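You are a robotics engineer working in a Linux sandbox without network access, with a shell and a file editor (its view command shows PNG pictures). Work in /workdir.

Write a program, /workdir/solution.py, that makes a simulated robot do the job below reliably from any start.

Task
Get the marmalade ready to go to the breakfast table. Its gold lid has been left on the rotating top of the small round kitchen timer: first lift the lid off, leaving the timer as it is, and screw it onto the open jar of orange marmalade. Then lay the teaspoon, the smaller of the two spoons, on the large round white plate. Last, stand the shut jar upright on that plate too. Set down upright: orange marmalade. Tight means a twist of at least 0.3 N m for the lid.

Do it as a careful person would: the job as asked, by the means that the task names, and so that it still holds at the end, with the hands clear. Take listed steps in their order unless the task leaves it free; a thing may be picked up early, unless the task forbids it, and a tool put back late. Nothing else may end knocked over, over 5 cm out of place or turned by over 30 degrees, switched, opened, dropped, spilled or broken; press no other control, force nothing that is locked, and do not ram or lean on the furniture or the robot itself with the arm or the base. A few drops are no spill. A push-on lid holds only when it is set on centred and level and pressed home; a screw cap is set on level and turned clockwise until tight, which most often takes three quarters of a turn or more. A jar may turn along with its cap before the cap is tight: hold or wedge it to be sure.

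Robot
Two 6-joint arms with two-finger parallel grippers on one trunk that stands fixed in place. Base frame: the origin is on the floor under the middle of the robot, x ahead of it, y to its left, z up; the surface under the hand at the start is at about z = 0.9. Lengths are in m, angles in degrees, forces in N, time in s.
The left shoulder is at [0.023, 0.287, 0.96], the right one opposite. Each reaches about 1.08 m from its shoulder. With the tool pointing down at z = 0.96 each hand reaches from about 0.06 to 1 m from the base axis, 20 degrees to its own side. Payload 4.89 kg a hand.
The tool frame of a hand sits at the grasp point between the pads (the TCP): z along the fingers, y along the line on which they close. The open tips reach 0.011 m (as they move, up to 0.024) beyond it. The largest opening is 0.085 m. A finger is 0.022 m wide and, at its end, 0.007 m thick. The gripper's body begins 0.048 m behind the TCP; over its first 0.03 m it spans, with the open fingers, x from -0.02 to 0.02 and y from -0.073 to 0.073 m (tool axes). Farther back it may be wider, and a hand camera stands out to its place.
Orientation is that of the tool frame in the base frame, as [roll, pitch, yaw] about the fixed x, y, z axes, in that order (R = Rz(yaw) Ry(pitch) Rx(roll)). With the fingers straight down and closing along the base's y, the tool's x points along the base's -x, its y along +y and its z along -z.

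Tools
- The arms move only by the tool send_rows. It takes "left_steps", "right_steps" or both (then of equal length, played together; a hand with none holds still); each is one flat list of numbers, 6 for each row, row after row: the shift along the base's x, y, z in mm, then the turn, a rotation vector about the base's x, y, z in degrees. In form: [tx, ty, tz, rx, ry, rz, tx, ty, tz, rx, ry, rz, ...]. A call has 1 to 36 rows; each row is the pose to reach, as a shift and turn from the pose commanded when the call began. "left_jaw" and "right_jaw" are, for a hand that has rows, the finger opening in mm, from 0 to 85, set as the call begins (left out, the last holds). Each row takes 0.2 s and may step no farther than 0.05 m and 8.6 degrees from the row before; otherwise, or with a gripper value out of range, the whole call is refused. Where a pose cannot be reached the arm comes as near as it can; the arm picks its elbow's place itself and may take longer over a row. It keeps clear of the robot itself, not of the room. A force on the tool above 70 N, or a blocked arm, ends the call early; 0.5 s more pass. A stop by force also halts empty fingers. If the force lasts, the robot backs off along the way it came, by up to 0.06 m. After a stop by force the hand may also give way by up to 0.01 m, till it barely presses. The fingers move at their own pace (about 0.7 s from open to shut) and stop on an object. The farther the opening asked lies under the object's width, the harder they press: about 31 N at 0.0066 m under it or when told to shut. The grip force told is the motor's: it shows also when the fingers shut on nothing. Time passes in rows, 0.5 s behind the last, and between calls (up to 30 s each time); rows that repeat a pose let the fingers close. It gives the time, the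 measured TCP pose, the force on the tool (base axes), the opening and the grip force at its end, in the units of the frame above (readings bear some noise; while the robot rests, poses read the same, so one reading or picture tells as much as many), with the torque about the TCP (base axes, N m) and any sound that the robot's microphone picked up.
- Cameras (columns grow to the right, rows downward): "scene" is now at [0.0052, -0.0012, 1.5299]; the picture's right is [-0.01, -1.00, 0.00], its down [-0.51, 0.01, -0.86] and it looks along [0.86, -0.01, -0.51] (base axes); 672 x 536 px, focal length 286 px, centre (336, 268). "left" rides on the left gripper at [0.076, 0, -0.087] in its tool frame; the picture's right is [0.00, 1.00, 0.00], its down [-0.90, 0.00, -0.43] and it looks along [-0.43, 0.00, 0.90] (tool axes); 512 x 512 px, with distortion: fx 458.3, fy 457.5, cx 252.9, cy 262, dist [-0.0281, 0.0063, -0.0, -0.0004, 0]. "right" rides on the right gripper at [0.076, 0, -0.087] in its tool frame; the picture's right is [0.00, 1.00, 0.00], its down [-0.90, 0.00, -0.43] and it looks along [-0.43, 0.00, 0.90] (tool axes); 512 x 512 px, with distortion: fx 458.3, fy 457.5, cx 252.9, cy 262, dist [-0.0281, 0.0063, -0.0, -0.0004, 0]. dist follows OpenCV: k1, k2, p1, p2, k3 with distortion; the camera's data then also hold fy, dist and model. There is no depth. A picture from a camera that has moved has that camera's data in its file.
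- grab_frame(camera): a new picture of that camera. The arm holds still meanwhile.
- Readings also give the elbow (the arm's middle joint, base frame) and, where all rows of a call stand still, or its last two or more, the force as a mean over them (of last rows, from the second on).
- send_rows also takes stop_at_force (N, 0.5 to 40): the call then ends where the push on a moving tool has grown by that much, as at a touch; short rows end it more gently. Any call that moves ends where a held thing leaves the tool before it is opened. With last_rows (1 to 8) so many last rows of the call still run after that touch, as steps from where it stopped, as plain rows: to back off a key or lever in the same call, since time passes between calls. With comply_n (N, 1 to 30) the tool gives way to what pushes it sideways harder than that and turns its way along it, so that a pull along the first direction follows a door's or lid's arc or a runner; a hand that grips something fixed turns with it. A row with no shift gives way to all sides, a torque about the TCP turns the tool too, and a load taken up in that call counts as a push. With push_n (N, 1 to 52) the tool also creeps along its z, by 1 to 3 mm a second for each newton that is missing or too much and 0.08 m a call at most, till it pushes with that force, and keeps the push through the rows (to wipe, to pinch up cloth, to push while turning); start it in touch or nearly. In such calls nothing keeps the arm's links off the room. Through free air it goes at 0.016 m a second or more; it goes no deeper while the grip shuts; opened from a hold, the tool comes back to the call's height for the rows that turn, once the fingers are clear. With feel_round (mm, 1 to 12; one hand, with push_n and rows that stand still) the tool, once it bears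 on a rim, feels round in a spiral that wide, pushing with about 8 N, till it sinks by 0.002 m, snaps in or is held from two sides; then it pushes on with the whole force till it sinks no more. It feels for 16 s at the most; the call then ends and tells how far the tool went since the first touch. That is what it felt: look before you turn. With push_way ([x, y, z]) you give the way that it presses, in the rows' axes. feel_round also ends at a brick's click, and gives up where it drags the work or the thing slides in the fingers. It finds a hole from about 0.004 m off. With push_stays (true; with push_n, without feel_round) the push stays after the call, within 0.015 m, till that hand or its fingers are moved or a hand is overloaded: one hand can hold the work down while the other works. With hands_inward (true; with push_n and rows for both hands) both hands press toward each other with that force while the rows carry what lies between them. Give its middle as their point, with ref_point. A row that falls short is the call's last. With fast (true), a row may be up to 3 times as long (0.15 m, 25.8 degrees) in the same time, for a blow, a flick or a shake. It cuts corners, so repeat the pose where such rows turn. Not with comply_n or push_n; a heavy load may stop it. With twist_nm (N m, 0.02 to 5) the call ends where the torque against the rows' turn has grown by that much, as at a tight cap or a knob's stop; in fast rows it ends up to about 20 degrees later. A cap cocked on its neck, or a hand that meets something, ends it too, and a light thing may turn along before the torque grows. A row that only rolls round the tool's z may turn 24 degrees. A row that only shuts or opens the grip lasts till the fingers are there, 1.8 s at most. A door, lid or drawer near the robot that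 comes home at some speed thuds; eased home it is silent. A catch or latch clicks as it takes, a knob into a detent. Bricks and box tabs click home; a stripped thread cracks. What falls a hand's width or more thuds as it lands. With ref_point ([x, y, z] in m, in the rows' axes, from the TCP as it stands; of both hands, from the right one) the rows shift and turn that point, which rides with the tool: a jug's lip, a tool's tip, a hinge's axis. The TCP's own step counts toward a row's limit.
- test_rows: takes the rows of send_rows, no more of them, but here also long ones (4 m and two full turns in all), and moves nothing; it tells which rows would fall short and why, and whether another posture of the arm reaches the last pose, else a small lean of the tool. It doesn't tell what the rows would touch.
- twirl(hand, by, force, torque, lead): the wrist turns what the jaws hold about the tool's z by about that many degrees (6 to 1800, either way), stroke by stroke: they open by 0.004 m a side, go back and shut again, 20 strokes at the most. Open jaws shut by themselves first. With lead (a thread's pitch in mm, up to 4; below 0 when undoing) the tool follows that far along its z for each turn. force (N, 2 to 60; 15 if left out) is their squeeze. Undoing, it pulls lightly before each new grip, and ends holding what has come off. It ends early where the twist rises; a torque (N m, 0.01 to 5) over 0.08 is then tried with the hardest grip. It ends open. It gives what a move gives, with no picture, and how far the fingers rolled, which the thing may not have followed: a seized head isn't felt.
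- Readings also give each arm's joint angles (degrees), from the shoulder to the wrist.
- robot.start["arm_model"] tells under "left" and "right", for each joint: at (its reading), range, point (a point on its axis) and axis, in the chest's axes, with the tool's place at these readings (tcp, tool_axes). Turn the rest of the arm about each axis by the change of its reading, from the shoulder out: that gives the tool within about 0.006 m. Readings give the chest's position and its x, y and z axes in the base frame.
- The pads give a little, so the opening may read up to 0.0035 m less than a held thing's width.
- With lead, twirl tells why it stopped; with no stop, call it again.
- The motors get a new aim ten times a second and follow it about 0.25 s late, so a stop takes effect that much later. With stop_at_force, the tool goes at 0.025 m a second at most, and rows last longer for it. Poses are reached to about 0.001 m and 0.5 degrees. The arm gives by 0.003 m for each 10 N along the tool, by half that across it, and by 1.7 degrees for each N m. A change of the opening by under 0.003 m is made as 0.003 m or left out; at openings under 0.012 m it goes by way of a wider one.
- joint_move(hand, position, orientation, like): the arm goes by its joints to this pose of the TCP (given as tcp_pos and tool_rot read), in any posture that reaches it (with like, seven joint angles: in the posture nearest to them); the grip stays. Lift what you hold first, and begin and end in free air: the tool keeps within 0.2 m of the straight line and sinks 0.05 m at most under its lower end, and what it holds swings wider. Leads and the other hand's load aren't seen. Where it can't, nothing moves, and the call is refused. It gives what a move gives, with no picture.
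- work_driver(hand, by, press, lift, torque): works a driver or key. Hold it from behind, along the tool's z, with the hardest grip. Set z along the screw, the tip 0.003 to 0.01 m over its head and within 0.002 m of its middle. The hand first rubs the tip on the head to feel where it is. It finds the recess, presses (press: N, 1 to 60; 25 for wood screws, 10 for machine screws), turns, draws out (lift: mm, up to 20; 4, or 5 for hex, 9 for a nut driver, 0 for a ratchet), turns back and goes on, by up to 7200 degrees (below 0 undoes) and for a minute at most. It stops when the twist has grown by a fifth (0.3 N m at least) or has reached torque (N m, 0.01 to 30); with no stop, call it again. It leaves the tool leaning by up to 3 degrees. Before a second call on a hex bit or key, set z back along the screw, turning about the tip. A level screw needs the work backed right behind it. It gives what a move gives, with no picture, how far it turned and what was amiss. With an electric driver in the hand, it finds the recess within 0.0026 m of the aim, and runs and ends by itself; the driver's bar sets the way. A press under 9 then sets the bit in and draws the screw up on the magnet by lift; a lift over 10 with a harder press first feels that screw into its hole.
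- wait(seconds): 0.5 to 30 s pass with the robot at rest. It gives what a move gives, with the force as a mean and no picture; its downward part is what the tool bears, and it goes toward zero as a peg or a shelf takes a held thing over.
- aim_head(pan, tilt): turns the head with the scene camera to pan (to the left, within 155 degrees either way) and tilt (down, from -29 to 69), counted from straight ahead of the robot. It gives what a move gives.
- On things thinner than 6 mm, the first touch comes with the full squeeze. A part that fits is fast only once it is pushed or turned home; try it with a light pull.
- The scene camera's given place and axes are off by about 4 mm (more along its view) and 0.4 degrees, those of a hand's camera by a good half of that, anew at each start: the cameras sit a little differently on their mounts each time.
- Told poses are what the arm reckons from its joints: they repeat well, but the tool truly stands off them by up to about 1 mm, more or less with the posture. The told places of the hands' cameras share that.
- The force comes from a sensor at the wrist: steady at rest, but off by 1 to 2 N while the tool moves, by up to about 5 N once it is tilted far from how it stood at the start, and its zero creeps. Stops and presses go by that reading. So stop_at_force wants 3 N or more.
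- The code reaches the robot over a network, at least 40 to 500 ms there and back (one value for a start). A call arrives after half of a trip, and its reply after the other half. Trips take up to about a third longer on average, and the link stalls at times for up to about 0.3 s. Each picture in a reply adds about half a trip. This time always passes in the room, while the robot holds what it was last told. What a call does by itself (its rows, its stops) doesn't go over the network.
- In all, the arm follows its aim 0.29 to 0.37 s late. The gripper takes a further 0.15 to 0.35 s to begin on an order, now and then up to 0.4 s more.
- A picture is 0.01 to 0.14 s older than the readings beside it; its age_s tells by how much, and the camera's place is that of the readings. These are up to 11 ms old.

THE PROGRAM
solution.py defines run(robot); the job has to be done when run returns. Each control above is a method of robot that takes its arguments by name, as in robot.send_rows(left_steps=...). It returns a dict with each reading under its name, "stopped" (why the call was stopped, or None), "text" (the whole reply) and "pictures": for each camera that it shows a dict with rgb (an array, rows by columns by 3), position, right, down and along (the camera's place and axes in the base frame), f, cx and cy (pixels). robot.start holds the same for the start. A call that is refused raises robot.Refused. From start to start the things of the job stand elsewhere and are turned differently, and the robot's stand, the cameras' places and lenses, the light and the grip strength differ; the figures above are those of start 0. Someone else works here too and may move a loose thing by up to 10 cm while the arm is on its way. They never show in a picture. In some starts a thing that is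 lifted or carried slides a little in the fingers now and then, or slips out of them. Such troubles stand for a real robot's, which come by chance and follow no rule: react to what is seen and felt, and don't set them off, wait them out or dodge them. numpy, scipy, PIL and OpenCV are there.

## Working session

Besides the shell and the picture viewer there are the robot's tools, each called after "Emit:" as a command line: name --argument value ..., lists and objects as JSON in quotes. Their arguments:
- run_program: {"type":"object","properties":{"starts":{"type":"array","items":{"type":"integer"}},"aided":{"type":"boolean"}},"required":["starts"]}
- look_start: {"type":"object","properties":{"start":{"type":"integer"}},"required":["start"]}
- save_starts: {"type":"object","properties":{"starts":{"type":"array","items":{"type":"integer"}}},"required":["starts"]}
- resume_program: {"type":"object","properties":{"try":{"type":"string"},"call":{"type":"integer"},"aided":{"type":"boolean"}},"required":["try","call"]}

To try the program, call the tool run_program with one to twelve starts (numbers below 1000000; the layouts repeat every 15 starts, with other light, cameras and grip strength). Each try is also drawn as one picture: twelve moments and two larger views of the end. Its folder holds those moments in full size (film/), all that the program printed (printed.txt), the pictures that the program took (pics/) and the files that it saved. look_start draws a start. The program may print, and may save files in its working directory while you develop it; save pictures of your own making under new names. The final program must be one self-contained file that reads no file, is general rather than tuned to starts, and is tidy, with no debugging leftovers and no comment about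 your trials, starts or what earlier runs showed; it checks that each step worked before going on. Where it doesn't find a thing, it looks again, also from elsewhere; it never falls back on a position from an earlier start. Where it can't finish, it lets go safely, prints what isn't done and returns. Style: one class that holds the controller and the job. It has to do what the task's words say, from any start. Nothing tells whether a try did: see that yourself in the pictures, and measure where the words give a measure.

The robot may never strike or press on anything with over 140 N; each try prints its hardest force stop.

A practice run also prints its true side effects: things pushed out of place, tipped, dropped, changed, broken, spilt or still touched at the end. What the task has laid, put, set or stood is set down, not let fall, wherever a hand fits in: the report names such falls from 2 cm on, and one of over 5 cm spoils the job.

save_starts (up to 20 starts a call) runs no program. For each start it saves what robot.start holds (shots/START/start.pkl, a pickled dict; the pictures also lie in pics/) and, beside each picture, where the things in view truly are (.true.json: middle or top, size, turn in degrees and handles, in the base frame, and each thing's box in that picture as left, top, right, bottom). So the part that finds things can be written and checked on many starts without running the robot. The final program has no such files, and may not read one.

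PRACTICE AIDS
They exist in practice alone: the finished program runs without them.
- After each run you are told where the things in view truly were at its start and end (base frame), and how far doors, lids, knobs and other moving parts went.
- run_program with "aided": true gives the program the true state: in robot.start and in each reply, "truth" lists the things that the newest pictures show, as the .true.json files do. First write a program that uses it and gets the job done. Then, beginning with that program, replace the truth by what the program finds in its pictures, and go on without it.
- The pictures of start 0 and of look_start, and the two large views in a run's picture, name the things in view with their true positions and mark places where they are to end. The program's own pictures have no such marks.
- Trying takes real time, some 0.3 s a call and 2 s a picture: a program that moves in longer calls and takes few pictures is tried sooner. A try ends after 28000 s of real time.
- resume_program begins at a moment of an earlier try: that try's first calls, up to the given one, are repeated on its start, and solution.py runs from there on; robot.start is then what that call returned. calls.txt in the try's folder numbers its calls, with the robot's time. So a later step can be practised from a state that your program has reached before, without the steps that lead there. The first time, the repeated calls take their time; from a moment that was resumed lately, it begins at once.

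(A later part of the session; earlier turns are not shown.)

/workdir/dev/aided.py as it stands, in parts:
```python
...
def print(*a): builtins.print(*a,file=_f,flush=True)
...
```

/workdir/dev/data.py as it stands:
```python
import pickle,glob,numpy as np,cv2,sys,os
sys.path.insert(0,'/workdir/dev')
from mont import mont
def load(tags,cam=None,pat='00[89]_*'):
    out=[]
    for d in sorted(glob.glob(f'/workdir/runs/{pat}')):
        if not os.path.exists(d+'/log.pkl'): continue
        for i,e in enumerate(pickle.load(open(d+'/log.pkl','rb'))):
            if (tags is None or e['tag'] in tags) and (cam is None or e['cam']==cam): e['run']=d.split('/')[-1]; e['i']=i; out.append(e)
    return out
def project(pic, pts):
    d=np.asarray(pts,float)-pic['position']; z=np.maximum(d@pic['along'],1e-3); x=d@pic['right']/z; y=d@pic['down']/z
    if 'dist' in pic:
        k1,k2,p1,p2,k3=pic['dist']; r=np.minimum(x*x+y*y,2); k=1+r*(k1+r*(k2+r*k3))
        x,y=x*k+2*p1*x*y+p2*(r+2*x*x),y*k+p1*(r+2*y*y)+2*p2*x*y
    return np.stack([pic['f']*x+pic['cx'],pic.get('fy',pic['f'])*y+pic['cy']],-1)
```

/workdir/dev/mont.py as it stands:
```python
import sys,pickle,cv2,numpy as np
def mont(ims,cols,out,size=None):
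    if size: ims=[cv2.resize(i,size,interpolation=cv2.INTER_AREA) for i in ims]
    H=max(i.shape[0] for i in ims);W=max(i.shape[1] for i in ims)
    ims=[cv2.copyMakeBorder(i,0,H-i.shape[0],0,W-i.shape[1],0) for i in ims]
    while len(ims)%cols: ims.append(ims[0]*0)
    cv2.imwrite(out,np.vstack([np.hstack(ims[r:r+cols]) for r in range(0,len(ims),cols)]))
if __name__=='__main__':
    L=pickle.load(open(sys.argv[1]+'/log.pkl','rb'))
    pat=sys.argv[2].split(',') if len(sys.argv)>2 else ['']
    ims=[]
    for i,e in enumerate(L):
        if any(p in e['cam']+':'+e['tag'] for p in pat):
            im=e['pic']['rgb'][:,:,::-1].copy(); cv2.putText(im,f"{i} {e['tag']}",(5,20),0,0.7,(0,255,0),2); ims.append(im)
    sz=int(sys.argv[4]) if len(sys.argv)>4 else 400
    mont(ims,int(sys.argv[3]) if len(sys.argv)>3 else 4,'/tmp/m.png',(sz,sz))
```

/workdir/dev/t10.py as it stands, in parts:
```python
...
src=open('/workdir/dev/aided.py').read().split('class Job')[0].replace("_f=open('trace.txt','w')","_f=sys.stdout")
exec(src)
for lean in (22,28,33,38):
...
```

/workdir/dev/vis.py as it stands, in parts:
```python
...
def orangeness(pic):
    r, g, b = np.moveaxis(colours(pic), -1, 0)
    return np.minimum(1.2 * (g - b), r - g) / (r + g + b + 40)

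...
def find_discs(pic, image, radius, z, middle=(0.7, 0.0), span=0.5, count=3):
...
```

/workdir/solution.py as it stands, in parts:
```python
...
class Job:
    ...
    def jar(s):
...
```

```bash
cd /workdir && sed -i 's/^exec(src)/exec(src); del print/' dev/t10.py && sed -i 's/^for e in load(\[.jar0.,.jar90.,.lid0.,.lid90.,.shut.*/for e in []:/' dev/t10.py && python3 dev/t10.py | tail -16; python3 - <<'E'
import sys; sys.path.insert(0,'/workdir/dev')
from data import load
from vis import *
for tags in (['jar0'],['jar90'],['jarwatch'],['lid0']):
    o=[]
    for e in load(tags,'left'):
        pic=e['pic']; tcp=np.array(e['now']['left_tcp_pos'])
        o.append(round(find_discs(pic,orangeness(pic),0.034,0.955,tcp[:2],0.05)[0][1],2))
    print(tags,o)
E
```

```text
mouth 0 []
lid 0 []
[ 1. -3.  1.] [ 2. -4.] 0.51; [ 1. -1. -1.] [ 0. -1.] 0.47; [ 1. -2. -1.] [-0. -1.] 0.54; [-4.  0.  3.] [-1. -2.] 0.6; [-2. -3.  1.] [-0. -4.] 0.47; [-1. -2.  1.] [ 0. -3.] 0.47; [-2. -3.  1.] [-0. -4.] 0.48; [-0. -3.  1.] [ 1. -4.] 0.53; [-2.  0.  3.] [ 1. -2.] 0.55; [-4.  4.  3.] [-2.  2.] 0.52; [0. 1. 0.] [0. 1.] 0.56; [-0. -0. -2.] [-3.  2.] 0.56; [-1204.  1376.    18.] [-16. -16.] 0.0; [ 84. -46.  -1.] [26. 25.] 0.0; [-2. -1.  1.] [-1. -2.] 0.54; [-3.  0.  5.] [ 3. -4.] 0.57; [ 0. -1.  0.] [ 0. -1.] 0.53; [-0.  2.  4.] [ 4. -2.] 0.08; [ 17. -14. -14.] [ 3. -3.] 0.07; 
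1 [ 0.1 -0.6  1.4] [0.1 0.5 0. ] [0.1 0.1 0.1] 0.61 0
10 [0.3 0.1 0.4] [0.4 0.4 0. ] [-0.2 -0.1 -0.2] 0.58 0
11 [ 0.1 -0.3  0.4] [0.1 0.  0. ] [ 0.2  0.2 -0.2] 0.67 0
12 [-0.1 -0.2  0. ] [-0.1 -0.2  0. ] [ 0.  -0.3 -0.1] 0.66 0
14 [ 0.3 -7.4  8. ] [ 0.5 -0.9  0. ] [-0.3 -0.5  2.2] 0.63 1
2 [0.8 0.  0. ] [0.8 0.  0. ] [ 0.2 -0.2  0.2] 0.71 0
3 [ 0.3  1.1 -1. ] [0.3 0.3 0. ] [1.  1.  0.2] 0.67 2
4 [-0.1 -0.   3.8] [-0.1  3.2  0. ] [ 0.2 -0.4  2.8] 0.66 0
5 [-0.4 -6.8  6.6] [-0.4 -1.5  0. ] [ 0.1 -0.   0. ] 0.66 0
6 [-0.3 -0.2  0. ] [-0.3 -0.2  0. ] [ 0.7 -0.  -0. ] 0.61 0
7 [-0.1  0.1  0. ] [-0.1  0.1  0. ] [ 0.3 -0.2 -0.2] 0.68 0
8 [0.1 0.6 2.8] [0.1 3.1 0. ] [ 0.1 -0.2  3.3] 0.7 0
9 [ 0.2 -0.6  0. ] [ 0.2 -0.6  0. ] [ 0.   0.1 -0.2] 0.66 0
['jar0'] [0.15, 0.17, 0.16, 0.17, 0.18, 0.19, 0.17, 0.18, 0.17, 0.16, 0.19, 0.17, 0.16]
['jar90'] [0.08, 0.1, 0.08, 0.07, 0.08, 0.09, 0.11, 0.09, 0.12, 0.08, 0.08, 0.08, 0.09]
['jarwatch'] [0.15, 0.17, 0.17, 0.17, 0.18, 0.19, 0.17, 0.18, 0.18, 0.17, 0.2, 0.18, 0.16]
['lid0'] [0.1, 0.09, 0.09, 0.08, 0.11, 0.09, 0.09, 0.09, 0.09, 0.1, 0.09, 0.1, 0.1]
```

```bash
cd /workdir
cat > job.py <<'E'
"""Screw the lid onto the marmalade jar, then put the teaspoon and the jar on the plate."""
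import cv2
import numpy as np
from scipy import ndimage
from scipy.spatial.transform import Rotation

# Lengths are in metres, angles in degrees.
COUNTER = 0.9
JAR_RADIUS, OPEN_HEIGHT, SHUT_HEIGHT = 0.036, 0.103, 0.1065
LID_RADIUS, LID_HEIGHT = 0.0304, 0.014
PLATE_RADIUS, PLATE_HEIGHT, WELL_RADIUS, WELL_FLOOR = 0.134, 0.025, 0.073, 0.006
SPOON_LENGTH, SPOON_LEVEL = 0.14, COUNTER + 0.009
TIGHT = 0.5  # N m, well over the twist that is asked for

ARM_BASE = {"left": np.array([0.06, 0.42]), "right": np.array([0.06, -0.42])}
HAND_CAMERA = np.array([0.076, 0.0, -0.087])
SIGHT = np.array([-0.31, 0.0, 0.95])  # a line of sight that passes clear of the fingers
CLEAR = COUNTER + 0.16  # a hand at this height passes over the things of the job
SWEEP = [np.array([x, y]) for y in (0.0, -0.22, 0.22, -0.42, 0.42) for x in (0.55, 0.77)]
TRIES = 7
UP = np.array([0.0, 0.0, 1.0])


# ---------------------------------------------------------------- geometry

def unit(angle):
    return np.stack([np.cos(np.radians(angle)), np.sin(np.radians(angle))], -1)


def bearing(vector):
    return float(np.degrees(np.arctan2(vector[1], vector[0])))


def wrap(angle):
    return (angle + 180) % 360 - 180


def apart(a, b):
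    """The level distance between two points."""
    return float(np.linalg.norm(a[:2] - b[:2]))


def at(xy, z):
    xy = np.asarray(xy, float)
    return np.concatenate([xy, np.full(xy.shape[:-1] + (1,), z)], -1)


def grid(span, step):
    ticks = np.arange(-round(span / step), round(span / step) + 1) * step
    return np.stack(np.meshgrid(ticks, ticks, indexing="ij"), -1)


def nearest_on(start, end, point):
    """The point of a segment that is nearest to the given one."""
    way = end - start
    return start + way * np.clip((point - start) @ way / (way @ way + 1e-12), 0, 1)


def route(start, end, obstacle, berth):
    """Level waypoints from start to end that give an obstacle a berth."""
    gap = nearest_on(start, end, obstacle) - obstacle
    if np.linalg.norm(gap) >= min(berth, apart(start, obstacle), apart(end, obstacle)) - 0.002:
        return [end]
    return [obstacle + 1.2 * berth * unit(bearing(gap)), end]


def turn(vector):
    return Rotation.from_rotvec(vector, degrees=True).as_matrix()


def downward(yaw, lean=0.0, toward=0.0):
    """The tool pointing down, turned by yaw, with its fingers leaning toward a bearing."""
    return turn(lean * at(unit(toward - 90), 0)) @ turn(yaw * UP) @ np.diag([-1.0, 1.0, -1.0])


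def arm_pan(hand, position, rotation):
    """The bearing of the plane in which the arm bends at this pose."""
    wrist = (position - 0.242 * rotation[:, 2])[:2] - ARM_BASE[hand]
    offset = np.degrees(np.arcsin(min(0.133 / np.linalg.norm(wrist), 1)))
    return bearing(wrist) + np.sign(ARM_BASE[hand][1]) * offset


def reaches(hand, position, rotation):
    outward = at(unit(arm_pan(hand, position, rotation)), 0)
    link = np.cross(rotation[:, 2], np.cross(UP, outward))
    wrist = position - 0.242 * rotation[:, 2] - 0.1 * link / np.linalg.norm(link)
    span = wrist - at(ARM_BASE[hand], 0.96)
    return np.hypot(span @ outward, span[2]) < 0.8


def steepest_pose(hand, point, yaw, offset=(0.0, 0.0, 0.0)):
    """The least leaning pose within reach that has the point at this offset in the tool frame."""
    for lean in range(0, 46, 2):
        rotation = downward(yaw, lean, bearing(point[:2] - ARM_BASE[hand]))
        position = point - rotation @ offset
        if reaches(hand, position, rotation):
            break
    return position, rotation


# ---------------------------------------------------------------- pictures

def sample(pic, image, points):
    """The image's values where the picture shows these points; NaN outside of it."""
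    axes = np.float32([pic["right"], pic["down"], pic["along"]])
    x, y, depth = np.moveaxis(np.float32(points - pic["position"]) @ axes.T, -1, 0)
    x, y = x / np.maximum(depth, 1e-3), y / np.maximum(depth, 1e-3)
    k1, k2, p1, p2, k3 = np.float32(pic.get("dist", np.zeros(5)))
    r = np.minimum(x * x + y * y, 2)
    k = 1 + r * (k1 + r * (k2 + r * k3))
    column = pic["cx"] + pic["f"] * (x * k + 2 * p1 * x * y + p2 * (r + 2 * x * x))
    row = pic["cy"] + pic.get("fy", pic["f"]) * (y * k + 2 * p2 * x * y + p1 * (r + 2 * y * y))
    return cv2.remap(image, np.float32(column), np.float32(row), cv2.INTER_LINEAR, borderValue=np.nan)


def on_level(pic, point, z):
    """Where the line of sight through a point meets a level."""
    ray = point - pic["position"]
    return pic["position"] + ray * (z - pic["position"][2]) / ray[2]


def blur(image, sigma=0.8):
    return cv2.GaussianBlur(np.float32(image), (0, 0), sigma)


def goldness(pic):
    r, g, b = cv2.split(blur(pic["rgb"]))
    return np.clip(np.minimum(g - b, 2.2 * g - 1.1 * r - 0.6 * b) / (r + g + b + 40), -0.08, 0.16)


def orangeness(pic):
    r, g, b = cv2.split(blur(pic["rgb"]))
    return np.minimum(1.2 * (g - b), r - g) / (r + g + b + 40)


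def whiteness(pic):
    return np.log(blur(pic["rgb"]).min(2) + 15)


def peaks(scores, spacing, count):
    tops = np.argwhere(scores == ndimage.maximum_filter(scores, spacing))
    return [tuple(top) for top in tops[np.argsort(-scores[tuple(tops.T)])[:count]]]


def find_discs(pic, image, radius, z, middle=(0.7, 0.0), span=0.5, count=3):
    """The level discs that stand out most in the image, best first."""
    step = min(radius / 8, 0.005)
    places = middle + grid(span + 1.5 * radius, step)
    flat = np.nan_to_num(sample(pic, image - np.median(image), at(places, z)))
    ring = np.linalg.norm(grid(1.45 * radius, step), axis=-1) / radius
    disc, around = ring < 0.95, (ring > 1.1) & (ring < 1.45)
    scores = cv2.filter2D(flat, -1, np.float32(disc / disc.sum() - around / around.sum()))
    scores[np.abs(places - middle).max(-1) > span] = -np.inf
    return [places[top] for top in peaks(scores, 13, count)]


def fit_arcs(pic, arcs, guess, span, fine=0.0002, depth=0.008):
    """Fit level arcs round a common axis, from coarse to fine; gives the centre and a score.

    An arc is (image, radius, height over the centre, first angle, last angle). The image is
    higher inside the arc than outside, and angle 0 points away from the camera.
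    """
    centre, step, depths = guess, span / 12, 3
    while True:
        step = max(step, fine)
        ray = centre - pic["position"]
        shifts = np.unique(np.linspace(-depth, depth, depths))[:, None] * ray / ray[2]
        tries = (centre + at(grid(span, step), 0).reshape(-1, 1, 3) + shifts).reshape(-1, 1, 3)
        gap = max(step, 3 * fine)
        steps = []
        for image, radius, height, first, last in arcs:
            ways = unit(bearing(ray) + np.arange(first, last + 1, 4))
            inside = sample(pic, image, tries + at((radius - gap) * ways, height))
            outside = sample(pic, image, tries + at((radius + gap) * ways, height))
            steps.append(np.nan_to_num(np.tanh(inside - outside)))
        scores = np.hstack(steps).mean(1)
        centre = tries[scores.argmax(), 0]
        if step <= fine:
            return centre, float(scores.max())
        span, step, depth, depths = 2.5 * step, step / 2.5, 0.7 * depth, 9


def fit_mouth(pic, guess):
    """The middle of the open jar's mouth near the guess, or None."""
    rgb = blur(pic["rgb"])
    red, log = np.log(rgb[..., 0] + 15) / 0.6, np.log(rgb + 20)
    edges = np.sqrt((cv2.Sobel(log, -1, 1, 0) ** 2 + cv2.Sobel(log, -1, 0, 1) ** 2).sum(2))
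    edges = np.minimum(blur(edges, 1.0), 1.2) / 0.6
    arcs = [(red, 0.0247, -0.0005, 112, 248), (red, 0.0247, -0.0205, -60, 60),
            (edges, 0.0275, -0.001, -76, 76)]
    centre, score = fit_arcs(pic, arcs, guess, 0.018)
    return centre if score > 0.35 else None


def fit_lid(pic, guess, levels=None):
    """The middle of the lid's top near the guess, or None. Levels are other heights to try."""
    gold = goldness(pic) / 0.1
    arcs = [(gold, LID_RADIUS - 0.0009, -0.002, -92, 92), (gold, LID_RADIUS, -LID_HEIGHT, 116, 244)]
    guesses = [guess] if levels is None else [on_level(pic, guess, z) for z in levels]
    centre, score = max((fit_arcs(pic, arcs, g, 0.018) for g in guesses), key=lambda fit: fit[1])
    return centre if score > 0.28 else None


def spot_mouth(pic, near):
    place = find_discs(pic, orangeness(pic), JAR_RADIUS, COUNTER + 0.055, near, 0.14)[0]
    top = fit_mouth(pic, at(place, COUNTER + OPEN_HEIGHT))
    return None if top is None else on_level(pic, top, COUNTER + OPEN_HEIGHT)


def spot_lid(pic, near):
    place = find_discs(pic, goldness(pic), LID_RADIUS, COUNTER + 0.07, near, 0.16)[0]
    return fit_lid(pic, at(place, COUNTER + 0.07), COUNTER + np.arange(LID_HEIGHT, 0.135, 0.019))


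def spot_plate(pic, near, span=0.14):
    white, level = whiteness(pic), COUNTER + PLATE_HEIGHT
    fits = [fit_arcs(pic, [(white / 0.4, PLATE_RADIUS, 0, 0, 359)], at(place, level), 0.05, 0.0008, 0)
            for place in [near] + find_discs(pic, white, PLATE_RADIUS, level, near, span)]
    centre, score = max(fits, key=lambda fit: fit[1])
    return centre[:2] if score > 0.28 else None


def spoon_masks(step, scale, slack):
    """A spoon with its bowl toward the last row, cut into parts that each have their surroundings.

    Gives (is it handle, part, surroundings) for each part, and a mask that compares the two sides.
    """
    cut = round(0.062 * scale / step)
    u, v = np.moveaxis(grid(0.088 * scale, step)[:, cut:-cut], -1, 0) / scale
    bowl = (np.hypot((u - 0.046) / 0.023, v / 0.0145) - 1) * 0.017
    handle = np.maximum(abs(v) - np.interp(u, [-0.068, 0.02], [0.0042, 0.0025]), abs(u + 0.02) - 0.048)
    gap = np.minimum(bowl, handle) - slack
    inside, around = np.clip(0.5 - gap / slack, 0, 1), (gap > slack) & (gap < slack + 0.007)
    parts = [(True, inside * (u < -0.048), (u < -0.07 - 2 * slack) & (abs(v) < 0.006)),
             (False, inside * (u > 0.05), around & (u > 0.069))]
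    for side in (v > 0, v < 0):
        parts.append((False, inside * (side & (u > 0.024)), around & side & (u > 0.024)))
        for middle in (-0.053, -0.023, 0.007):
            zone = abs(u - middle) < 0.015
            parts.append((True, inside * zone, around & side & zone))
    parts = [(kind, np.float32(a / a.sum()), np.float32(b / b.sum())) for kind, a, b in parts]
    return parts, np.float32(2 * around * np.sign(v) / around.sum())


def match_spoon(pic, middle, span, step, headings, scale=1.0):
    """Matches (score, middle, heading of the bowl) of the teaspoon's shape, best first.

    Every part of a shiny spoon shows edges, with a plain surface of one shade on both sides.
    """
    pixel = np.linalg.norm(at(middle, SPOON_LEVEL) - pic["position"]) / pic["f"]
    image = blur(np.log(pic["rgb"].mean(2) + 20), max(0.7, 0.4 * step / pixel))
    parts, lopsided = spoon_masks(step, scale, max(0.0015, step, pixel))
    counts = 2 * (np.array(lopsided.shape) + 2 * round(span / step))
    ticks = [(np.arange(count) - (count - 1) / 2) * step / 2 for count in counts]
    offsets = np.stack(np.meshgrid(*ticks, indexing="ij"), -1)

    def mean(field, mask):
        halved = cv2.resize(np.float32(field), None, fx=0.5, fy=0.5, interpolation=cv2.INTER_AREA)
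        return cv2.matchTemplate(halved, mask, cv2.TM_CCORR)

    matches = []
    for heading in headings:
        axes = unit(np.array([heading, heading + 90]))
        flat = sample(pic, image, at(middle + offsets @ axes, SPOON_LEVEL))
        along, across = (np.nan_to_num(np.minimum(abs(slope) * 4 * max(pixel, 0.001) / step, 0.35), nan=0.17)
                         for slope in np.gradient(flat))
        any_edge, long_edge = np.hypot(along, across), np.maximum(across - along / 2, 0)
        ratios = np.sort([np.log((mean(long_edge if handle else any_edge, part) + 0.03)
                                 / (mean(across if handle else any_edge, around) + 0.03))
                          for handle, part, around in parts], 0)
        uneven = abs(mean(np.nan_to_num(flat, nan=image.mean()), lopsided))
        scores = (ratios.mean(0) + ratios[:2].mean(0) - uneven) / 2
        matches += [(float(scores[top]), middle + grid(span, step)[top] @ axes, float(heading))
                    for top in peaks(scores, 15, 2)]
    return sorted(matches, key=lambda match: -match[0])


def find_spoons(pic, middle, span, count=3):
    """Matches of the teaspoon, best first, without those that a larger spoon explains better."""
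    tried, found = [], []
    for _, place, heading in match_spoon(pic, middle, span, 0.003, range(0, 360, 5)):
        if len(tried) < count and all(apart(place, other) > 0.05 for other in tried):
            tried.append(place)
            small = match_spoon(pic, place, 0.008, 0.0012, heading + np.arange(-4, 5))[0]
            large = match_spoon(pic, place, 0.03, 0.0016, heading + np.arange(-4, 5, 2), 1.35)[0]
            if small[0] > large[0]:
                found.append(small)
    return sorted(found, key=lambda match: -match[0])


def spot_spoon(pic, near, span=0.14):
    """The teaspoon's middle and the heading of its bowl, as (x, y, heading), or None."""
    found = find_spoons(pic, near, span)
    return np.append(*found[0][1:]) if found and found[0][0] > 0.55 else None


def spoon_ends(spoon):
    half = SPOON_LENGTH / 2 * unit(spoon[2])
    return spoon[:2] - half, spoon[:2] + half


# ---------------------------------------------------------------- the controller and the job

class MarmaladeJob:
    def __init__(self, robot):
        self.robot = robot
        self.now = dict(robot.start)
        self.aim = {hand: self.pose(hand) for hand in ARM_BASE}
        self.camera_shift = {hand: np.zeros(3) for hand in ARM_BASE}
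        self.held = {}  # hand: (thing, least width of a good grip, opening that lets it go)
        self.last_seen = {}
        self.timer = self.mouth = self.plate = self.plate_from_head = self.spoon = self.jar = None
        self.lid_turn = 0.0

    def run(self):
        steps = [("the lid is not screwed onto the jar", self.shut_jar),
                 ("the teaspoon is not on the plate", self.lay_spoon),
                 ("the jar is not standing on the plate", self.stand_jar)]
        try:
            self.now.update(self.robot.aim_head(pan=0, tilt=42))
            while steps:
                steps[0][1]()
                steps.pop(0)
            print("Done: the jar is shut tight and stands on the plate beside the teaspoon.")
        except (RuntimeError, self.robot.Refused) as trouble:
            print(f"Not done: {'; '.join(text for text, _ in steps)} ({trouble}).")
        for hand in ARM_BASE:
            self.let_go(hand)
        for hand in ARM_BASE:
            self.park(hand)

    # Moving

    def pose(self, hand):
        angles = self.now[f"{hand}_tool_rot"]
        return np.array(self.now[f"{hand}_tcp_pos"]), Rotation.from_euler("xyz", angles, degrees=True).as_matrix()

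    def send(self, hand, rows, jaw=None, **options):
        """Play rows; gives why they were stopped, or None."""
        if jaw is not None:
            options[f"{hand}_jaw"] = jaw
        self.now.update(self.robot.send_rows(**{f"{hand}_steps": np.ravel(rows).tolist()}, **options))
        position, rotation = self.aim[hand]
        self.aim[hand] = position + rows[-1][:3] / 1000, turn(rows[-1][3:]) @ rotation
        if self.now["stopped"] or "push_n" in options:
            self.aim[hand] = self.pose(hand)
        return self.now["stopped"]

    def move(self, hand, position, rotation=None, jaw=None, step=0.03, **options):
        """Go straight to a pose, turning the way that the wrist's range allows; gives the stop, if any."""
        start, first = self.aim[hand]
        joints = self.now[f"{hand}_joint angles"]
        wound = np.sign(ARM_BASE[hand][1]) * (joints[6] - joints[0])
        yaw = wound + wrap(bearing(first[:, 1]) - 90 - wound)
        spin = 0.0 if rotation is None else wrap(bearing(rotation[:, 1]) - 90) - yaw
        tilt = turn(-yaw * UP) @ first
        swing = np.zeros(3)
        if rotation is not None:
            swing = Rotation.from_matrix(turn(-(yaw + spin) * UP) @ rotation @ tilt.T).as_rotvec(degrees=True)
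        sweep = abs(spin) + np.linalg.norm(swing)
        count = int(np.ceil(max(1, np.linalg.norm(position - start) / step, sweep / 8)))
        way = [(start + (position - start) * t, turn((yaw + spin * t) * UP) @ turn(swing * t) @ tilt)
               for t in np.minimum(np.arange(1, count + 3) / count, 1)]
        batch = 36 if sweep < 170 else 21
        for index in range(0, len(way), batch):
            here, facing = self.aim[hand]
            rows = [np.append(1000 * (p - here), Rotation.from_matrix(r @ facing.T).as_rotvec(degrees=True))
                    for p, r in way[index:index + batch]]
            if self.send(hand, rows, jaw, **options):
                break
        return self.now["stopped"]

    def creep(self, hand, position, rotation=None, force=5):
        """Move slowly, and stop at a touch."""
        return self.move(hand, position, rotation, step=0.005, stop_at_force=force)

    def lower(self, hand, z, force):
        """Go down gently, as far as this height at most; tells whether something was touched."""
        return bool(self.move(hand, at(self.aim[hand][0][:2], z), step=0.002, stop_at_force=force))

    def park(self, hand):
        position = np.array([0.42, 0.36 * np.sign(ARM_BASE[hand][1]), COUNTER + 0.25])
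        if np.linalg.norm(position - self.aim[hand][0]) > 0.005:
            self.move(hand, position, downward(0), jaw=85)

    def grip(self, hand, thing, least, most, jaw=0):
        """Shut the fingers; tells whether they found something between these widths."""
        self.held[hand] = thing, least, min(85, round(1000 * self.now[f"{hand}_grip_width"]))
        self.send(hand, [np.zeros(6)], jaw)
        return least < self.now[f"{hand}_grip_width"] < most

    def holds(self, hand):
        return hand in self.held and self.now[f"{hand}_grip_width"] > self.held[hand][1]

    def release(self, hand):
        thing, _, opening = self.held.pop(hand)
        self.last_seen[thing] = self.pose(hand)[0][:2]
        self.send(hand, [np.zeros(6)], opening)

    def let_go(self, hand):
        """Set down whatever the hand still holds, and draw the hand clear."""
        if self.holds(hand):
            self.lower(hand, COUNTER + 0.015, 7 if self.held[hand][0] == "jar" else 4)
        if hand in self.held:
            self.release(hand)
        position, rotation = self.aim[hand]
        if position[2] < CLEAR - 0.002:
            self.move(hand, position - 0.075 * rotation[:, 2], step=0.015)
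        if self.aim[hand][0][2] < CLEAR - 0.002:
            self.move(hand, at(self.aim[hand][0][:2], CLEAR))

    def persist(self, step, hand, trouble):
        """Repeat a step, which looks afresh each time, until it reports that its goal holds."""
        for _ in range(TRIES):
            if step():
                return
            self.let_go(hand)
        raise RuntimeError(trouble)

    # Looking

    def snap(self, camera):
        self.now.update(self.robot.grab_frame(camera=camera))
        pic = dict(self.now["pictures"][camera])
        pic["position"] = np.array(pic["position"], float)
        if camera in ARM_BASE:
            pic["position"] += self.pose(camera)[1] @ self.camera_shift[camera]
        return pic

    def overview(self):
        """A picture from the head, with the free hands out of the way."""
        for hand in ARM_BASE:
            if hand not in self.held:
                self.park(hand)
        return self.snap("scene")

    def look(self, hand, place):
        """A hand's picture of the counter round a place."""
        yaw = bearing(place - ARM_BASE[hand])
        self.move(hand, *steepest_pose(hand, at(place, COUNTER), yaw, HAND_CAMERA + 0.39 * SIGHT), jaw=85)
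        return self.snap(hand)

    def search(self, hand, thing, spot, suggest):
        """Look where the thing was last, then where the head suggests, then all over the counter."""
        def places():
            if thing in self.last_seen:
                yield self.last_seen[thing]
            for place in suggest(self.overview()):
                if 0.35 < place[0] < 1.0 and abs(place[1]) < 0.5:
                    yield place
            yield from SWEEP

        for place in places():
            found = spot(self.look(hand, place), place)
            if found is not None:
                self.last_seen[thing] = found[:2]
                return found
        raise RuntimeError(f"the {thing} was not found")

    def find_lid(self, thing):
        return self.search("left", thing, spot_lid,
                           lambda pic: find_discs(pic, goldness(pic), LID_RADIUS, COUNTER + 0.08))

    def find_plate(self, hand):
        """Measure the plate with a hand's camera, and note where the head sees it at that time."""
        for _ in range(TRIES):
            seen = spot_plate(self.overview(), np.array([0.7, 0.0]), 0.4)
            if seen is not None:
                self.last_seen["plate"] = seen
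            self.plate = self.search(hand, "plate", spot_plate, lambda pic: [])
            if seen is None or apart(seen, self.plate) < 0.03:
                break
        self.plate_from_head = seen

    def plate_shift(self):
        """How far the plate has gone since it was last checked, as the head sees it past the arm."""
        before = self.plate_from_head
        seen = None if before is None else spot_plate(self.snap("scene"), before)
        if seen is None or apart(seen, before) < 0.005:
            return np.zeros(2)
        self.plate_from_head, self.plate = seen, self.plate + seen - before
        return seen - before

    def pinpoint(self, fit, top, calibrate=False):
        """Measure a round top from three sides; None if the views disagree.

        The views give its height as well or, where that is known, the camera's offset on its mount.
        """
        terms, marks = [], []
        for yaw in (-90, 0, 90):
            height = max(0.075, CLEAR - 0.015 - top[2])
            self.move("left", *steepest_pose("left", top, yaw, [0, 0, height]), jaw=85)
            pic = self.snap("left")
            found = fit(pic, top)
            if found is None:
                return None
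            ray = found - pic["position"]
            terms.append(np.c_[np.eye(2), -(self.pose("left")[1][:2, :2] if calibrate else ray[:2] / ray[2])])
            marks.append(on_level(pic, found, top[2])[:2])
        terms, marks = np.vstack(terms), np.hstack(marks)
        x, y, *rest = solution = np.linalg.lstsq(terms, marks, rcond=None)[0]
        if abs(terms @ solution - marks).max() > 0.002:
            return None
        if not calibrate:
            return np.array([x, y, top[2] + rest[0]])
        if np.linalg.norm(rest) > 0.01:
            return None
        self.camera_shift["left"][:2] += rest
        return np.array([x, y, top[2]])

    def still_there(self, fit, top):
        """Whether the left hand's camera sees a round top where it was."""
        pic = self.snap("left")
        found = fit(pic, top)
        return found is not None and apart(on_level(pic, found, top[2]), top) < 0.004

    # The lid

    def shut_jar(self):
        self.persist(self.hold_jar, "right", "the jar could not be held")
        self.persist(lambda: self.set_lid_on() and self.tighten_lid(), "left", "the lid would not go on")
        self.let_go("left")
        self.release("right")
        self.let_go("right")

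    def hold_jar(self):
        """Take the open jar low on its body with the right hand, while the left camera watches."""
        mouth = self.search("left", "jar", spot_mouth,
                            lambda pic: find_discs(pic, orangeness(pic), JAR_RADIUS, COUNTER + 0.06))
        mouth = self.pinpoint(fit_mouth, mouth, calibrate=True)
        if mouth is None:
            return False
        self.move("left", *steepest_pose("left", mouth, 0, [0, 0, 0.09]))
        # The hand comes in square to the plane of its arm, which keeps the forearm off the counter.
        grip, heading = at(mouth[:2], COUNTER + 0.038), 90.0
        for _ in range(8):
            rotation = downward(heading - 180, 77, heading)
            heading += (arm_pan("right", grip, rotation) + 91 - heading) / 2
        grip -= 0.001 * rotation[:, 2]
        before = grip - 0.075 * rotation[:, 2]
        self.move("right", at(before[:2], CLEAR), rotation, jaw=85)
        if self.creep("right", before) or not self.still_there(fit_mouth, mouth):
            return False
        if self.creep("right", grip) or not self.still_there(fit_mouth, mouth):
            return False
        if not self.grip("right", "jar", 0.067, 0.076):
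            return False
        self.mouth = self.pinpoint(fit_mouth, mouth)
        if self.mouth is None:
            return False
        self.mouth[2] = COUNTER + OPEN_HEIGHT
        return True

    def set_lid_on(self):
        """Lift the lid straight off whatever it lies on, and leave it loose on the jar's neck."""
        lid = self.pinpoint(fit_lid, self.find_lid("lid"))
        if lid is None:
            return False
        if self.timer is None:
            self.timer = lid[:2]
        grip = lid + 0.009 * UP  # the fingertips end above the lid's lower edge, clear of the timer
        self.move("left", grip + 0.03 * UP, downward(90), jaw=76)
        if self.creep("left", grip, force=4) or not self.still_there(fit_lid, lid):
            return False
        if not self.grip("left", "lid", 0.056, 0.065):
            return False
        above = self.mouth + 0.036 * UP
        if self.creep("left", at(grip[:2], above[2]), force=8):
            self.release("left")
            return apart(lid, self.mouth) < 0.003  # the thread holds it already
        if self.move("left", above, step=0.015) or not self.holds("left"):
            return False
        seated = self.mouth[2] + 0.016
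        self.lower("left", seated - 0.008, 5)
        if self.holds("left") and self.pose("left")[0][2] > seated + 0.004:
            self.send("left", [np.zeros(6)] * 2, push_n=8, feel_round=5)
        self.release("left")
        self.let_go("left")
        lid = self.pinpoint(fit_lid, self.mouth + 0.0065 * UP)
        return lid is not None and apart(lid, self.mouth) < 0.003 and lid[2] < self.mouth[2] + 0.0105

    def tighten_lid(self):
        """Turn the lid clockwise under a light push, in strokes as long as the wrist allows."""
        for _ in range(3):
            self.move("left", at(self.mouth[:2], CLEAR), downward(0), jaw=76)
            self.roll(168 - self.now["left_joint angles"][6])
            if self.creep("left", self.mouth + 0.015 * UP):
                return False
            zero = self.now["left_moment"][2]
            if not self.grip("left", "lid", 0.056, 0.065):
                return False
            twist = 0.0
            while twist < TIGHT and self.now["left_joint angles"][6] > -158 and self.holds("left"):
                angle = 15 if twist < 0.15 else 4
                if self.roll(-angle, push_n=6):
                    break
                self.lid_turn += angle
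                twist = self.now["left_moment"][2] - zero
            cocked = twist >= TIGHT and self.lid_turn < 90
            if cocked:
                self.roll(self.lid_turn)
                self.lid_turn = 0.0
            self.release("left")
            if twist >= TIGHT:
                return not cocked
            self.let_go("left")
        return False

    def roll(self, angle, **options):
        """Turn the left hand about the vertical."""
        shares = np.linspace(0, 1, 2 + int(abs(angle) / 8))[1:]
        return self.send("left", [np.append(np.zeros(3), angle * share * UP) for share in shares], **options)

    # The teaspoon

    def lay_spoon(self):
        self.persist(self.spoon_step, "right", "the teaspoon could not be laid down")

    def spoon_step(self):
        """Check whether the teaspoon lies well on the plate; if not, take it there."""
        self.find_plate("right")
        self.spoon = self.search("right", "teaspoon", spot_spoon,
                                 lambda pic: [match[1] for match in find_spoons(pic, np.array([0.68, 0.0]), 0.36, 5)])
        if self.spoon_on_plate() and self.jar_spot()[1] > 0.005:
            return True
        if self.pick_spoon():
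            self.carry_spoon()
        return False

    def spoon_on_plate(self):
        return all(apart(end, self.plate) < PLATE_RADIUS - 0.02 for end in spoon_ends(self.spoon))

    def spoon_grips(self):
        """The point on the handle to pinch, and the hand's yaws that keep it clear of the jar."""
        point = self.spoon[:2] - 0.008 * unit(self.spoon[2])
        yaws = []
        for yaw in sorted((wrap(self.spoon[2]), wrap(self.spoon[2] + 180)), key=abs):
            x, y, _ = at(self.last_seen["jar"] - point, 0) @ downward(yaw)
            room = np.hypot(max(abs(x - 0.03) - 0.075, 0), max(abs(y) - 0.067, 0))
            if room > JAR_RADIUS + 0.004 and yaw > -140:
                yaws.append(yaw)
        return point, yaws

    def pick_spoon(self):
        point, yaws = self.spoon_grips()
        if not yaws:
            self.move_jar_aside(point)
            return False
        self.move("right", *steepest_pose("right", at(point, SPOON_LEVEL), yaws[0], [0, 0, CLEAR - SPOON_LEVEL]))
        spoon = spot_spoon(self.snap("right"), self.spoon[:2], 0.02)
        if spoon is None:
            return False
        self.spoon = spoon
        point, yaws = self.spoon_grips()
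        if not yaws:
            return False
        position, rotation = steepest_pose("right", at(point, CLEAR), yaws[0])
        self.move("right", position, rotation, jaw=30)
        if not self.creep("right", at(point, COUNTER + 0.036), force=4):
            self.lower("right", COUNTER + 0.014, 4)
        self.move("right", self.aim["right"][0] + 0.0015 * UP)
        if match_spoon(self.snap("right"), spoon[:2], 0.012, 0.0012, spoon[2] + np.arange(-8, 9, 2))[0][0] < 0.05:
            return False
        return self.grip("right", "teaspoon", 0.003, 0.013)

    def carry_spoon(self):
        """Carry the teaspoon low, and lay it along the side of the plate's well."""
        start, rotation = self.aim["right"]
        yaw, height = bearing(rotation[:, 1]) - 90, COUNTER + 0.066
        side = bearing(ARM_BASE["right"] - self.plate) + 20
        new_yaw = min((wrap(side + 90), wrap(side - 90)), key=lambda y: abs(y - wrap(yaw)) + 360 * (abs(y) > 145))
        offset = 0.046 * unit(side) + (start[:2] - self.spoon[:2]) @ unit(yaw) * unit(new_yaw)
        if self.move("right", at(start[:2], height), step=0.015):
            return
        for point in route(start[:2], self.plate + offset, self.last_seen["jar"], 0.12)[:-1]:
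            if not self.holds("right") or self.creep("right", at(point, height), force=6):
                return
        self.set_on_plate("right", offset, lambda point: steepest_pose("right", at(point, height), new_yaw), 3)

    def set_on_plate(self, hand, offset, pose_over, force):
        """Carry the load over its place on the plate and set it down, following the plate if it is moved."""
        for _ in range(TRIES):
            if not self.holds(hand) or self.creep(hand, *pose_over(self.plate + offset), force=6):
                return
            if self.plate_shift().any():
                continue
            over = self.aim[hand][0]
            if not self.holds(hand) or not self.lower(hand, over[2] - 0.045, force) or not self.plate_shift().any():
                self.release(hand)
                return
            self.move(hand, over, step=0.01)

    # The jar

    def stand_jar(self):
        self.persist(self.jar_step, "left", "the jar could not be stood on the plate")
        self.park("left")
        self.spoon = self.search("right", "teaspoon", spot_spoon, lambda pic: [])
        if not self.spoon_on_plate():
            raise RuntimeError("the teaspoon has left the plate")

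    def jar_spot(self):
        """The jar's place in the plate's well, from its middle, and the room to spare there."""
        ends = spoon_ends(self.spoon)
        def room(offset):
            from_spoon = apart(nearest_on(*ends, self.plate + offset), self.plate + offset) - 0.015
            return min(from_spoon, WELL_RADIUS + 0.006 - np.linalg.norm(offset)) - JAR_RADIUS
        offset = max(grid(0.036, 0.002).reshape(-1, 2), key=room)
        return offset, room(offset)

    def find_jar(self):
        """Find the shut jar's top; its height is exact where the jar stands on the counter or in the well."""
        self.park("right")
        top = self.find_lid("jar")
        level = COUNTER + SHUT_HEIGHT + (WELL_FLOOR if apart(top, self.plate) < WELL_RADIUS else 0)
        return on_level(self.now["pictures"]["left"], top, level) if abs(top[2] - level) < 0.02 else top

    def jar_step(self):
        """Check whether the jar stands in the plate's well; if not, take it there."""
        before = self.plate
        self.find_plate("left")
        self.spoon[:2] += self.plate - before
        top = self.find_jar()
        if apart(top, self.plate) < WELL_RADIUS - JAR_RADIUS + 0.008:
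            return True
        self.spoon = self.search("left", "teaspoon", spot_spoon, lambda pic: [self.plate])
        if not self.spoon_on_plate():
            raise RuntimeError("the teaspoon has left the plate")
        offset = self.jar_spot()[0]
        way = route(top[:2], self.plate + offset, self.timer, 0.085)
        heading = bearing(way[-1] - top[:2])
        if not self.pick_jar(top, heading, PLATE_HEIGHT + 0.009):
            return False
        height = self.aim["left"][0][2]
        if all(self.holds("left") and not self.creep("left", at(point, height), force=6) for point in way[:-1]):
            self.set_on_plate("left", offset, lambda point: self.jar_pose(at(point, height), heading), 7)
        return False

    @staticmethod
    def jar_pose(position, heading):
        """The left hand leans far, for reach, and faces the way that it carries if it can.

        With the fingers at both sides of that way, a jar that slips is left standing behind.
        """
        outward = bearing(position[:2] - ARM_BASE["left"])
        for share in np.linspace(1, 0, 6):
            yaw = outward + share * np.clip(wrap(heading - outward), -55, 55)
            if reaches("left", position, downward(yaw, 40, yaw)):
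                break
        return position, downward(yaw, 40, yaw)

    def pick_jar(self, top, heading, lift):
        """Take the shut jar by its body, from above and behind, and lift it."""
        grip, rotation = self.jar_pose(top - 0.035 * UP, heading)
        self.move("left", grip - 0.125 * rotation[:, 2], rotation, jaw=85)
        pic = self.snap("left")
        found = fit_lid(pic, top)
        if found is None or apart(found, top) > 0.015:
            return False
        grip = on_level(pic, found, top[2]) - 0.035 * UP
        self.move("left", grip - 0.11 * rotation[:, 2])
        self.creep("left", grip, force=4)
        if np.linalg.norm(self.pose("left")[0] - grip) > 0.006:
            return False
        # The fingers are told to stop outside the lid's width, so that they cannot snatch at it.
        if not self.grip("left", "jar", 0.067, 0.076, jaw=65):
            return False
        return not self.move("left", self.aim["left"][0] + lift * UP, step=0.005) and self.holds("left")

    def move_jar_aside(self, point):
        """Make room for the right hand at a point by standing the jar on a free spot near by."""
        top = self.find_jar()
        def merit(spot):
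            passing = apart(nearest_on(top[:2], spot, self.timer), self.timer)
            rooms = apart(spot, point) - 0.125, passing - 0.085, apart(spot, self.plate) - 0.19, spot[0] - top[0] + 0.02
            return min(*rooms, 0.015) - 0.05 * apart(spot, top)
        spot = max(top[:2] + grid(0.12, 0.01).reshape(-1, 2), key=merit)
        if self.pick_jar(top, bearing(top[:2] - ARM_BASE["left"]), 0.012):
            self.creep("left", at(spot, self.aim["left"][0][2]), force=6)
        self.let_go("left")


def run(robot):
    MarmaladeJob(robot).run()
E
cat > dev/harness.py <<'E'


# ======== dev harness ========
import pickle, sys, time, traceback, functools
_T = open('trace.txt', 'w')
def _p(*a): print(*a, file=_T, flush=True)
def _fmt(v):
    if isinstance(v, np.ndarray): return str(np.round(v, 4).tolist())
    if isinstance(v, dict): return 'pic'
    if isinstance(v, (tuple, list)): return '(' + ','.join(_fmt(x) for x in v) + ')'
    if isinstance(v, float): return f'{v:.4f}'
    return 'fn' if callable(v) else str(v)
_truth, _log, _depth = {}, [], [0]
class _Proxy:
    def __init__(s, r): s.r = r; s.start = r.start; s.Refused = r.Refused; s.note(r.start); s.n = 0; s.now = dict(r.start)
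    def note(s, r):
        for x in r.get('truth') or []:
            o = _truth.get(x['name'])
            if o and np.linalg.norm(np.subtract(o['centre'], x['centre'])) > 0.002 and x['name'] != 'dial': _p('      truth', x['name'], x['centre'], 'yaw', x.get('yaw'), 'tilt', x.get('tilt'))
            elif not o and x['name'] != 'dial': _p('      truth0', x['name'], x['centre'], x.get('yaw'))
            _truth[x['name']] = x
    def __getattr__(s, name):
        def call(**kw):
            r = getattr(s.r, name)(**kw); s.n += 1; s.note(r); s.now.update(r)
            if name == 'send_rows':
                h = 'left' if 'left_steps' in kw else 'right'
                ex = {k: v for k, v in kw.items() if not k.endswith('steps')}
                if r['stopped'] or 'short' in r['text'] or 'feel_round' in ex or ('push_n' in ex and r[h+'_moment'][2] > 0.15) or (ex and len(kw[h+'_steps']) == 6 and 'push_n' not in ex):
                    _p(f'    #{s.n} t{r["time"]} {h} {ex} tcp', r[h+'_tcp_pos'], 'w', r[h+'_grip_width'], 'F', r[h+'_contact_force'], 'Mz', r[h+'_moment'][2], 'STOP ' + r['stopped'][:110] if r['stopped'] else '', [l for l in r['text'].split('\n') if 'short' in l or 'feel' in l or 'sound' in l.lower() or 'felt' in l] or '')
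                elif 'sound' in r['text'].lower() or 'microphone' in r['text'].lower(): _p(f'    #{s.n}', [l for l in r['text'].split('\n') if 'sound' in l.lower() or 'microphone' in l.lower()])
            if name == 'grab_frame':
                tag = '<'.join(f.name for f in traceback.extract_stack()[::-1] if f.name not in ('call', 'snap', 'inner', 'persist', 'run', '<lambda>', 'places'))
                tag = '<'.join(tag.split('<')[:3])
                _log.append(dict(tag=tag, n=s.n, cam=kw['camera'], pic=r['pictures'][kw['camera']], truth=dict(_truth), now={k: v for k, v in s.now.items() if k not in ('pictures', 'truth', 'arm_model', 'text')}))
            return r
        return call
def _wrap(owner, name, setter):
    f = owner[name] if isinstance(owner, dict) else getattr(owner, name)
    def inner(*a, **k):
        v = f(*a, **k); _p(f'#{_px[0].n} pic{len(_log)-1} {name}', '->', _fmt(v)); return v
    setter(name, inner)
_px = [None]
for _n in ('spot_mouth', 'spot_lid', 'spot_plate', 'spot_spoon', 'find_spoons'): _wrap(globals(), _n, globals().__setitem__)
for _n in ('pinpoint', 'still_there', 'hold_jar', 'set_lid_on', 'tighten_lid', 'spoon_step', 'pick_spoon', 'jar_step', 'pick_jar', 'find_jar', 'jar_spot', 'move_jar_aside', 'plate_shift'):
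    _wrap(MarmaladeJob, _n, lambda n, f: setattr(MarmaladeJob, n, f))
_fa = fit_arcs
def fit_arcs(*a, **k):
    v = _fa(*a, **k); print(f'{v[1]:.2f}', end=' ', file=_T); return v
def _main(robot): MarmaladeJob(robot).run()
def run(robot):
    _px[0] = _Proxy(robot)
    try: _main(_px[0])
    finally: pickle.dump(_log, open('log.pkl', 'wb'))
E
cat > dev/build.sh <<'E'
#!/bin/bash
cd /workdir
if [ "$1" = final ]; then cp job.py solution.py; else cat job.py dev/harness.py $2 > solution.py; fi
python3 -c "import ast;ast.parse(open('solution.py').read())"
E
chmod +x dev/build.sh; dev/build.sh dev; wc job.py; python3 - <<'E'
import sys,time; sys.path.insert(0,'/workdir/dev'); sys.path.insert(0,'/workdir')
from data import load
from job import *
for e in load(['plate','final'])[:14]:
    t=time.time(); c=np.array(e['truth']['dinner plate']['centre'])[:2]; p=spot_plate(e['pic'],c+.05) if e['cam']!='scene' else spot_plate(e['pic'],np.array([.7,0]),.4); print(e['cam'],None if p is None else np.round(1000*(p-c)),round(time.time()-t,1),end='; ')
for e in load(['survey'])[:14]:
    t=time.time(); c=np.array(e['truth']['teaspoon']['centre'])[:2]; p=spot_spoon(e['pic'],c+.05); print(None if p is None else np.round(1000*(p[:2]-c)),round(time.time()-t,1),end='; ')
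for e in load(['lid0','shut'])[:14]:
    t=time.time(); c=np.array(e['truth']['lid']['centre'])+[0,0,.007]; p=spot_lid(e['pic'],c[:2]+.05); print(None if p is None else np.round(1000*(p-c)),round(time.time()-t,1),end='; ')
E
```

```text
  784  4347 36366 job.py
right [ 2. -4.] 0.0; left [ 0. -2.] 0.0; scene [19.  5.] 0.0; right [-4. -2.] 0.0; left [ 2. -1.] 0.0; scene [ 3. -5.] 0.0; right [ 2. -2.] 0.0; left [0. 0.] 0.0; scene [1. 3.] 0.0; right [1. 3.] 0.0; left [-2. -2.] 0.0; scene [ 5. -5.] 0.0; right [ 2. -3.] 0.0; left [ 1. -3.] 0.0; [-2. -7.] 1.0; [-6. -2.] 1.0; [-1. -2.] 0.9; [1. 1.] 1.0; [-2. -3.] 1.0; [-2. -4.] 1.0; [ 0. -4.] 1.0; [-2.  2.] 1.0; [ 0. -8.] 1.0; [-2. -3.] 1.0; [-2. -2.] 1.0; [-1. -0.] 1.0; [-4. -2.] 1.0; [ 3. -3. -3.] 0.2; [ 3. -3. -1.] 0.2; [ 3. -3. -1.] 0.2; [ 3.  0. -5.] 0.2; [ 1. -0. -3.] 0.2; [ 2. -0. -3.] 0.2; [ 3. -0. -5.] 0.2; [ 1. -1. -2.] 0.2; [ 1. -1. -2.] 0.2; [-0. -2. -0.] 0.2; [-2. -3.  2.] 0.2; [-2. -2.  2.] 0.2; [ 3. -3. -3.] 0.2; [ 1. -3. -3.] 0.2; 
```

Emit:
run_program --starts '[0,5]' --aided true

```text
start 0: the program ran to its end; ended at 300 s after 144 calls; force stops 0; side effects: none; picture: runs/010_start0/film.png
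truly, at the start (base frame, m): orange marmalade jar middle [0.6, -0.013, 0.951], turned 6.0 degrees; teaspoon middle [0.561, -0.205, 0.907], turned -109.0 degrees; dinner plate middle [0.85, -0.04, 0.912], turned -90.0 degrees; kitchen timer middle [0.619, 0.137, 0.917], turned -70.0 degrees; lid middle [0.619, 0.137, 0.964], turned -70.0 degrees; dial middle [0.619, 0.137, 0.948], turned to 0.0 degrees (shut 0.0, open 355.0); cutlery drawer middle [0.709, 0.15, 0.754], slid to 0.0 (shut 0.0, open 0.4); cereal bowl middle [0.915, 0.215, 0.934], turned -90.0 degrees; mug middle [0.84, -0.37, 0.947], turned -125.0 degrees
truly, at the end (base frame, m): orange marmalade jar middle [0.864, -0.023, 0.958], turned 11.0 degrees; teaspoon middle [0.817, -0.072, 0.914], turned -45.0 degrees; dinner plate middle [0.85, -0.04, 0.912], turned -90.0 degrees; kitchen timer middle [0.619, 0.137, 0.917], turned -70.0 degrees; dial middle [0.619, 0.137, 0.948], turned to 0.0 degrees (shut 0.0, open 355.0); tumbler middle [0.7, -0.57, 0.946], turned -90.0 degrees
truly, parts that move: dial turns from 0 (shut) to 355 (open) degrees: 0 at the start, 0 to 0 on the way, 0 at the end; cutlery drawer slides from 0 (shut) to 400 (open) mm: 0 at the start, 0 to 0 on the way, 0 at the end; utensil drawer slides from 0 (shut) to 400 (open) mm: 0 at the start, 0 to 0 on the way, 0 at the end; kettle lid turns from 0 (shut) to 82 (open) degrees: -0 at the start, -0 to -0 on the way, -0 at the end; kettle switch turns from 0 (shut) to 14 (open) degrees: 0 at the start, 0 to 0 on the way, 0 at the end; food cupboard door turns from 0 (shut) to 100 (open) degrees: 0 at the start, 0 to 0 on the way, 0 at the end
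Done: the jar is shut tight and stands on the plate beside the teaspoon.

start 5: the program ran to its end; ended at 497 s after 231 calls; force stops 0; side effects: none; picture: runs/010_start5/film.png
truly, at the start (base frame, m): orange marmalade jar middle [0.484, -0.084, 0.951], turned -122.0 degrees; teaspoon middle [0.566, -0.103, 0.907], turned -90.0 degrees; dinner plate middle [0.75, -0.04, 0.912], turned -90.0 degrees; kitchen timer middle [0.493, 0.117, 0.917], turned -146.0 degrees; lid middle [0.493, 0.117, 0.964], turned -146.0 degrees; dial middle [0.493, 0.117, 0.948], turned to 0.0 degrees (shut 0.0, open 355.0); mug middle [0.74, -0.37, 0.947], turned -125.0 degrees; cereal bowl middle [0.815, 0.215, 0.934], turned -90.0 degrees; spoon middle [0.755, 0.335, 0.909], turned -16.0 degrees; fork middle [0.775, 0.425, 0.911], turned 18.0 degrees; cutlery drawer middle [0.609, 0.15, 0.754], slid to 0.0 (shut 0.0, open 0.4); tumbler middle [0.6, -0.57, 0.946], turned -90.0 degrees
truly, at the end (base frame, m): orange marmalade jar middle [0.765, -0.022, 0.958], turned -128.0 degrees; teaspoon middle [0.721, -0.072, 0.913], turned -44.0 degrees; dinner plate middle [0.75, -0.04, 0.912], turned -90.0 degrees; kitchen timer middle [0.493, 0.117, 0.917], turned -146.0 degrees; dial middle [0.493, 0.117, 0.948], turned to 0.0 degrees (shut 0.0, open 355.0); tumbler middle [0.6, -0.57, 0.946], turned -90.0 degrees; mug middle [0.74, -0.37, 0.947], turned -125.0 degrees; spoon middle [0.755, 0.335, 0.909], turned -16.0 degrees
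truly, parts that move: dial turns from 0 (shut) to 355 (open) degrees: 0 at the start, 0 to 0 on the way, 0 at the end; cutlery drawer slides from 0 (shut) to 400 (open) mm: 0 at the start, 0 to 0 on the way, 0 at the end; utensil drawer slides from 0 (shut) to 400 (open) mm: 0 at the start, 0 to 0 on the way, 0 at the end; kettle lid turns from 0 (shut) to 82 (open) degrees: -0 at the start, -0 to -0 on the way, -0 at the end; kettle switch turns from 0 (shut) to 14 (open) degrees: 0 at the start, 0 to 0 on the way, 0 at the end
Done: the jar is shut tight and stands on the plate beside the teaspoon.
```

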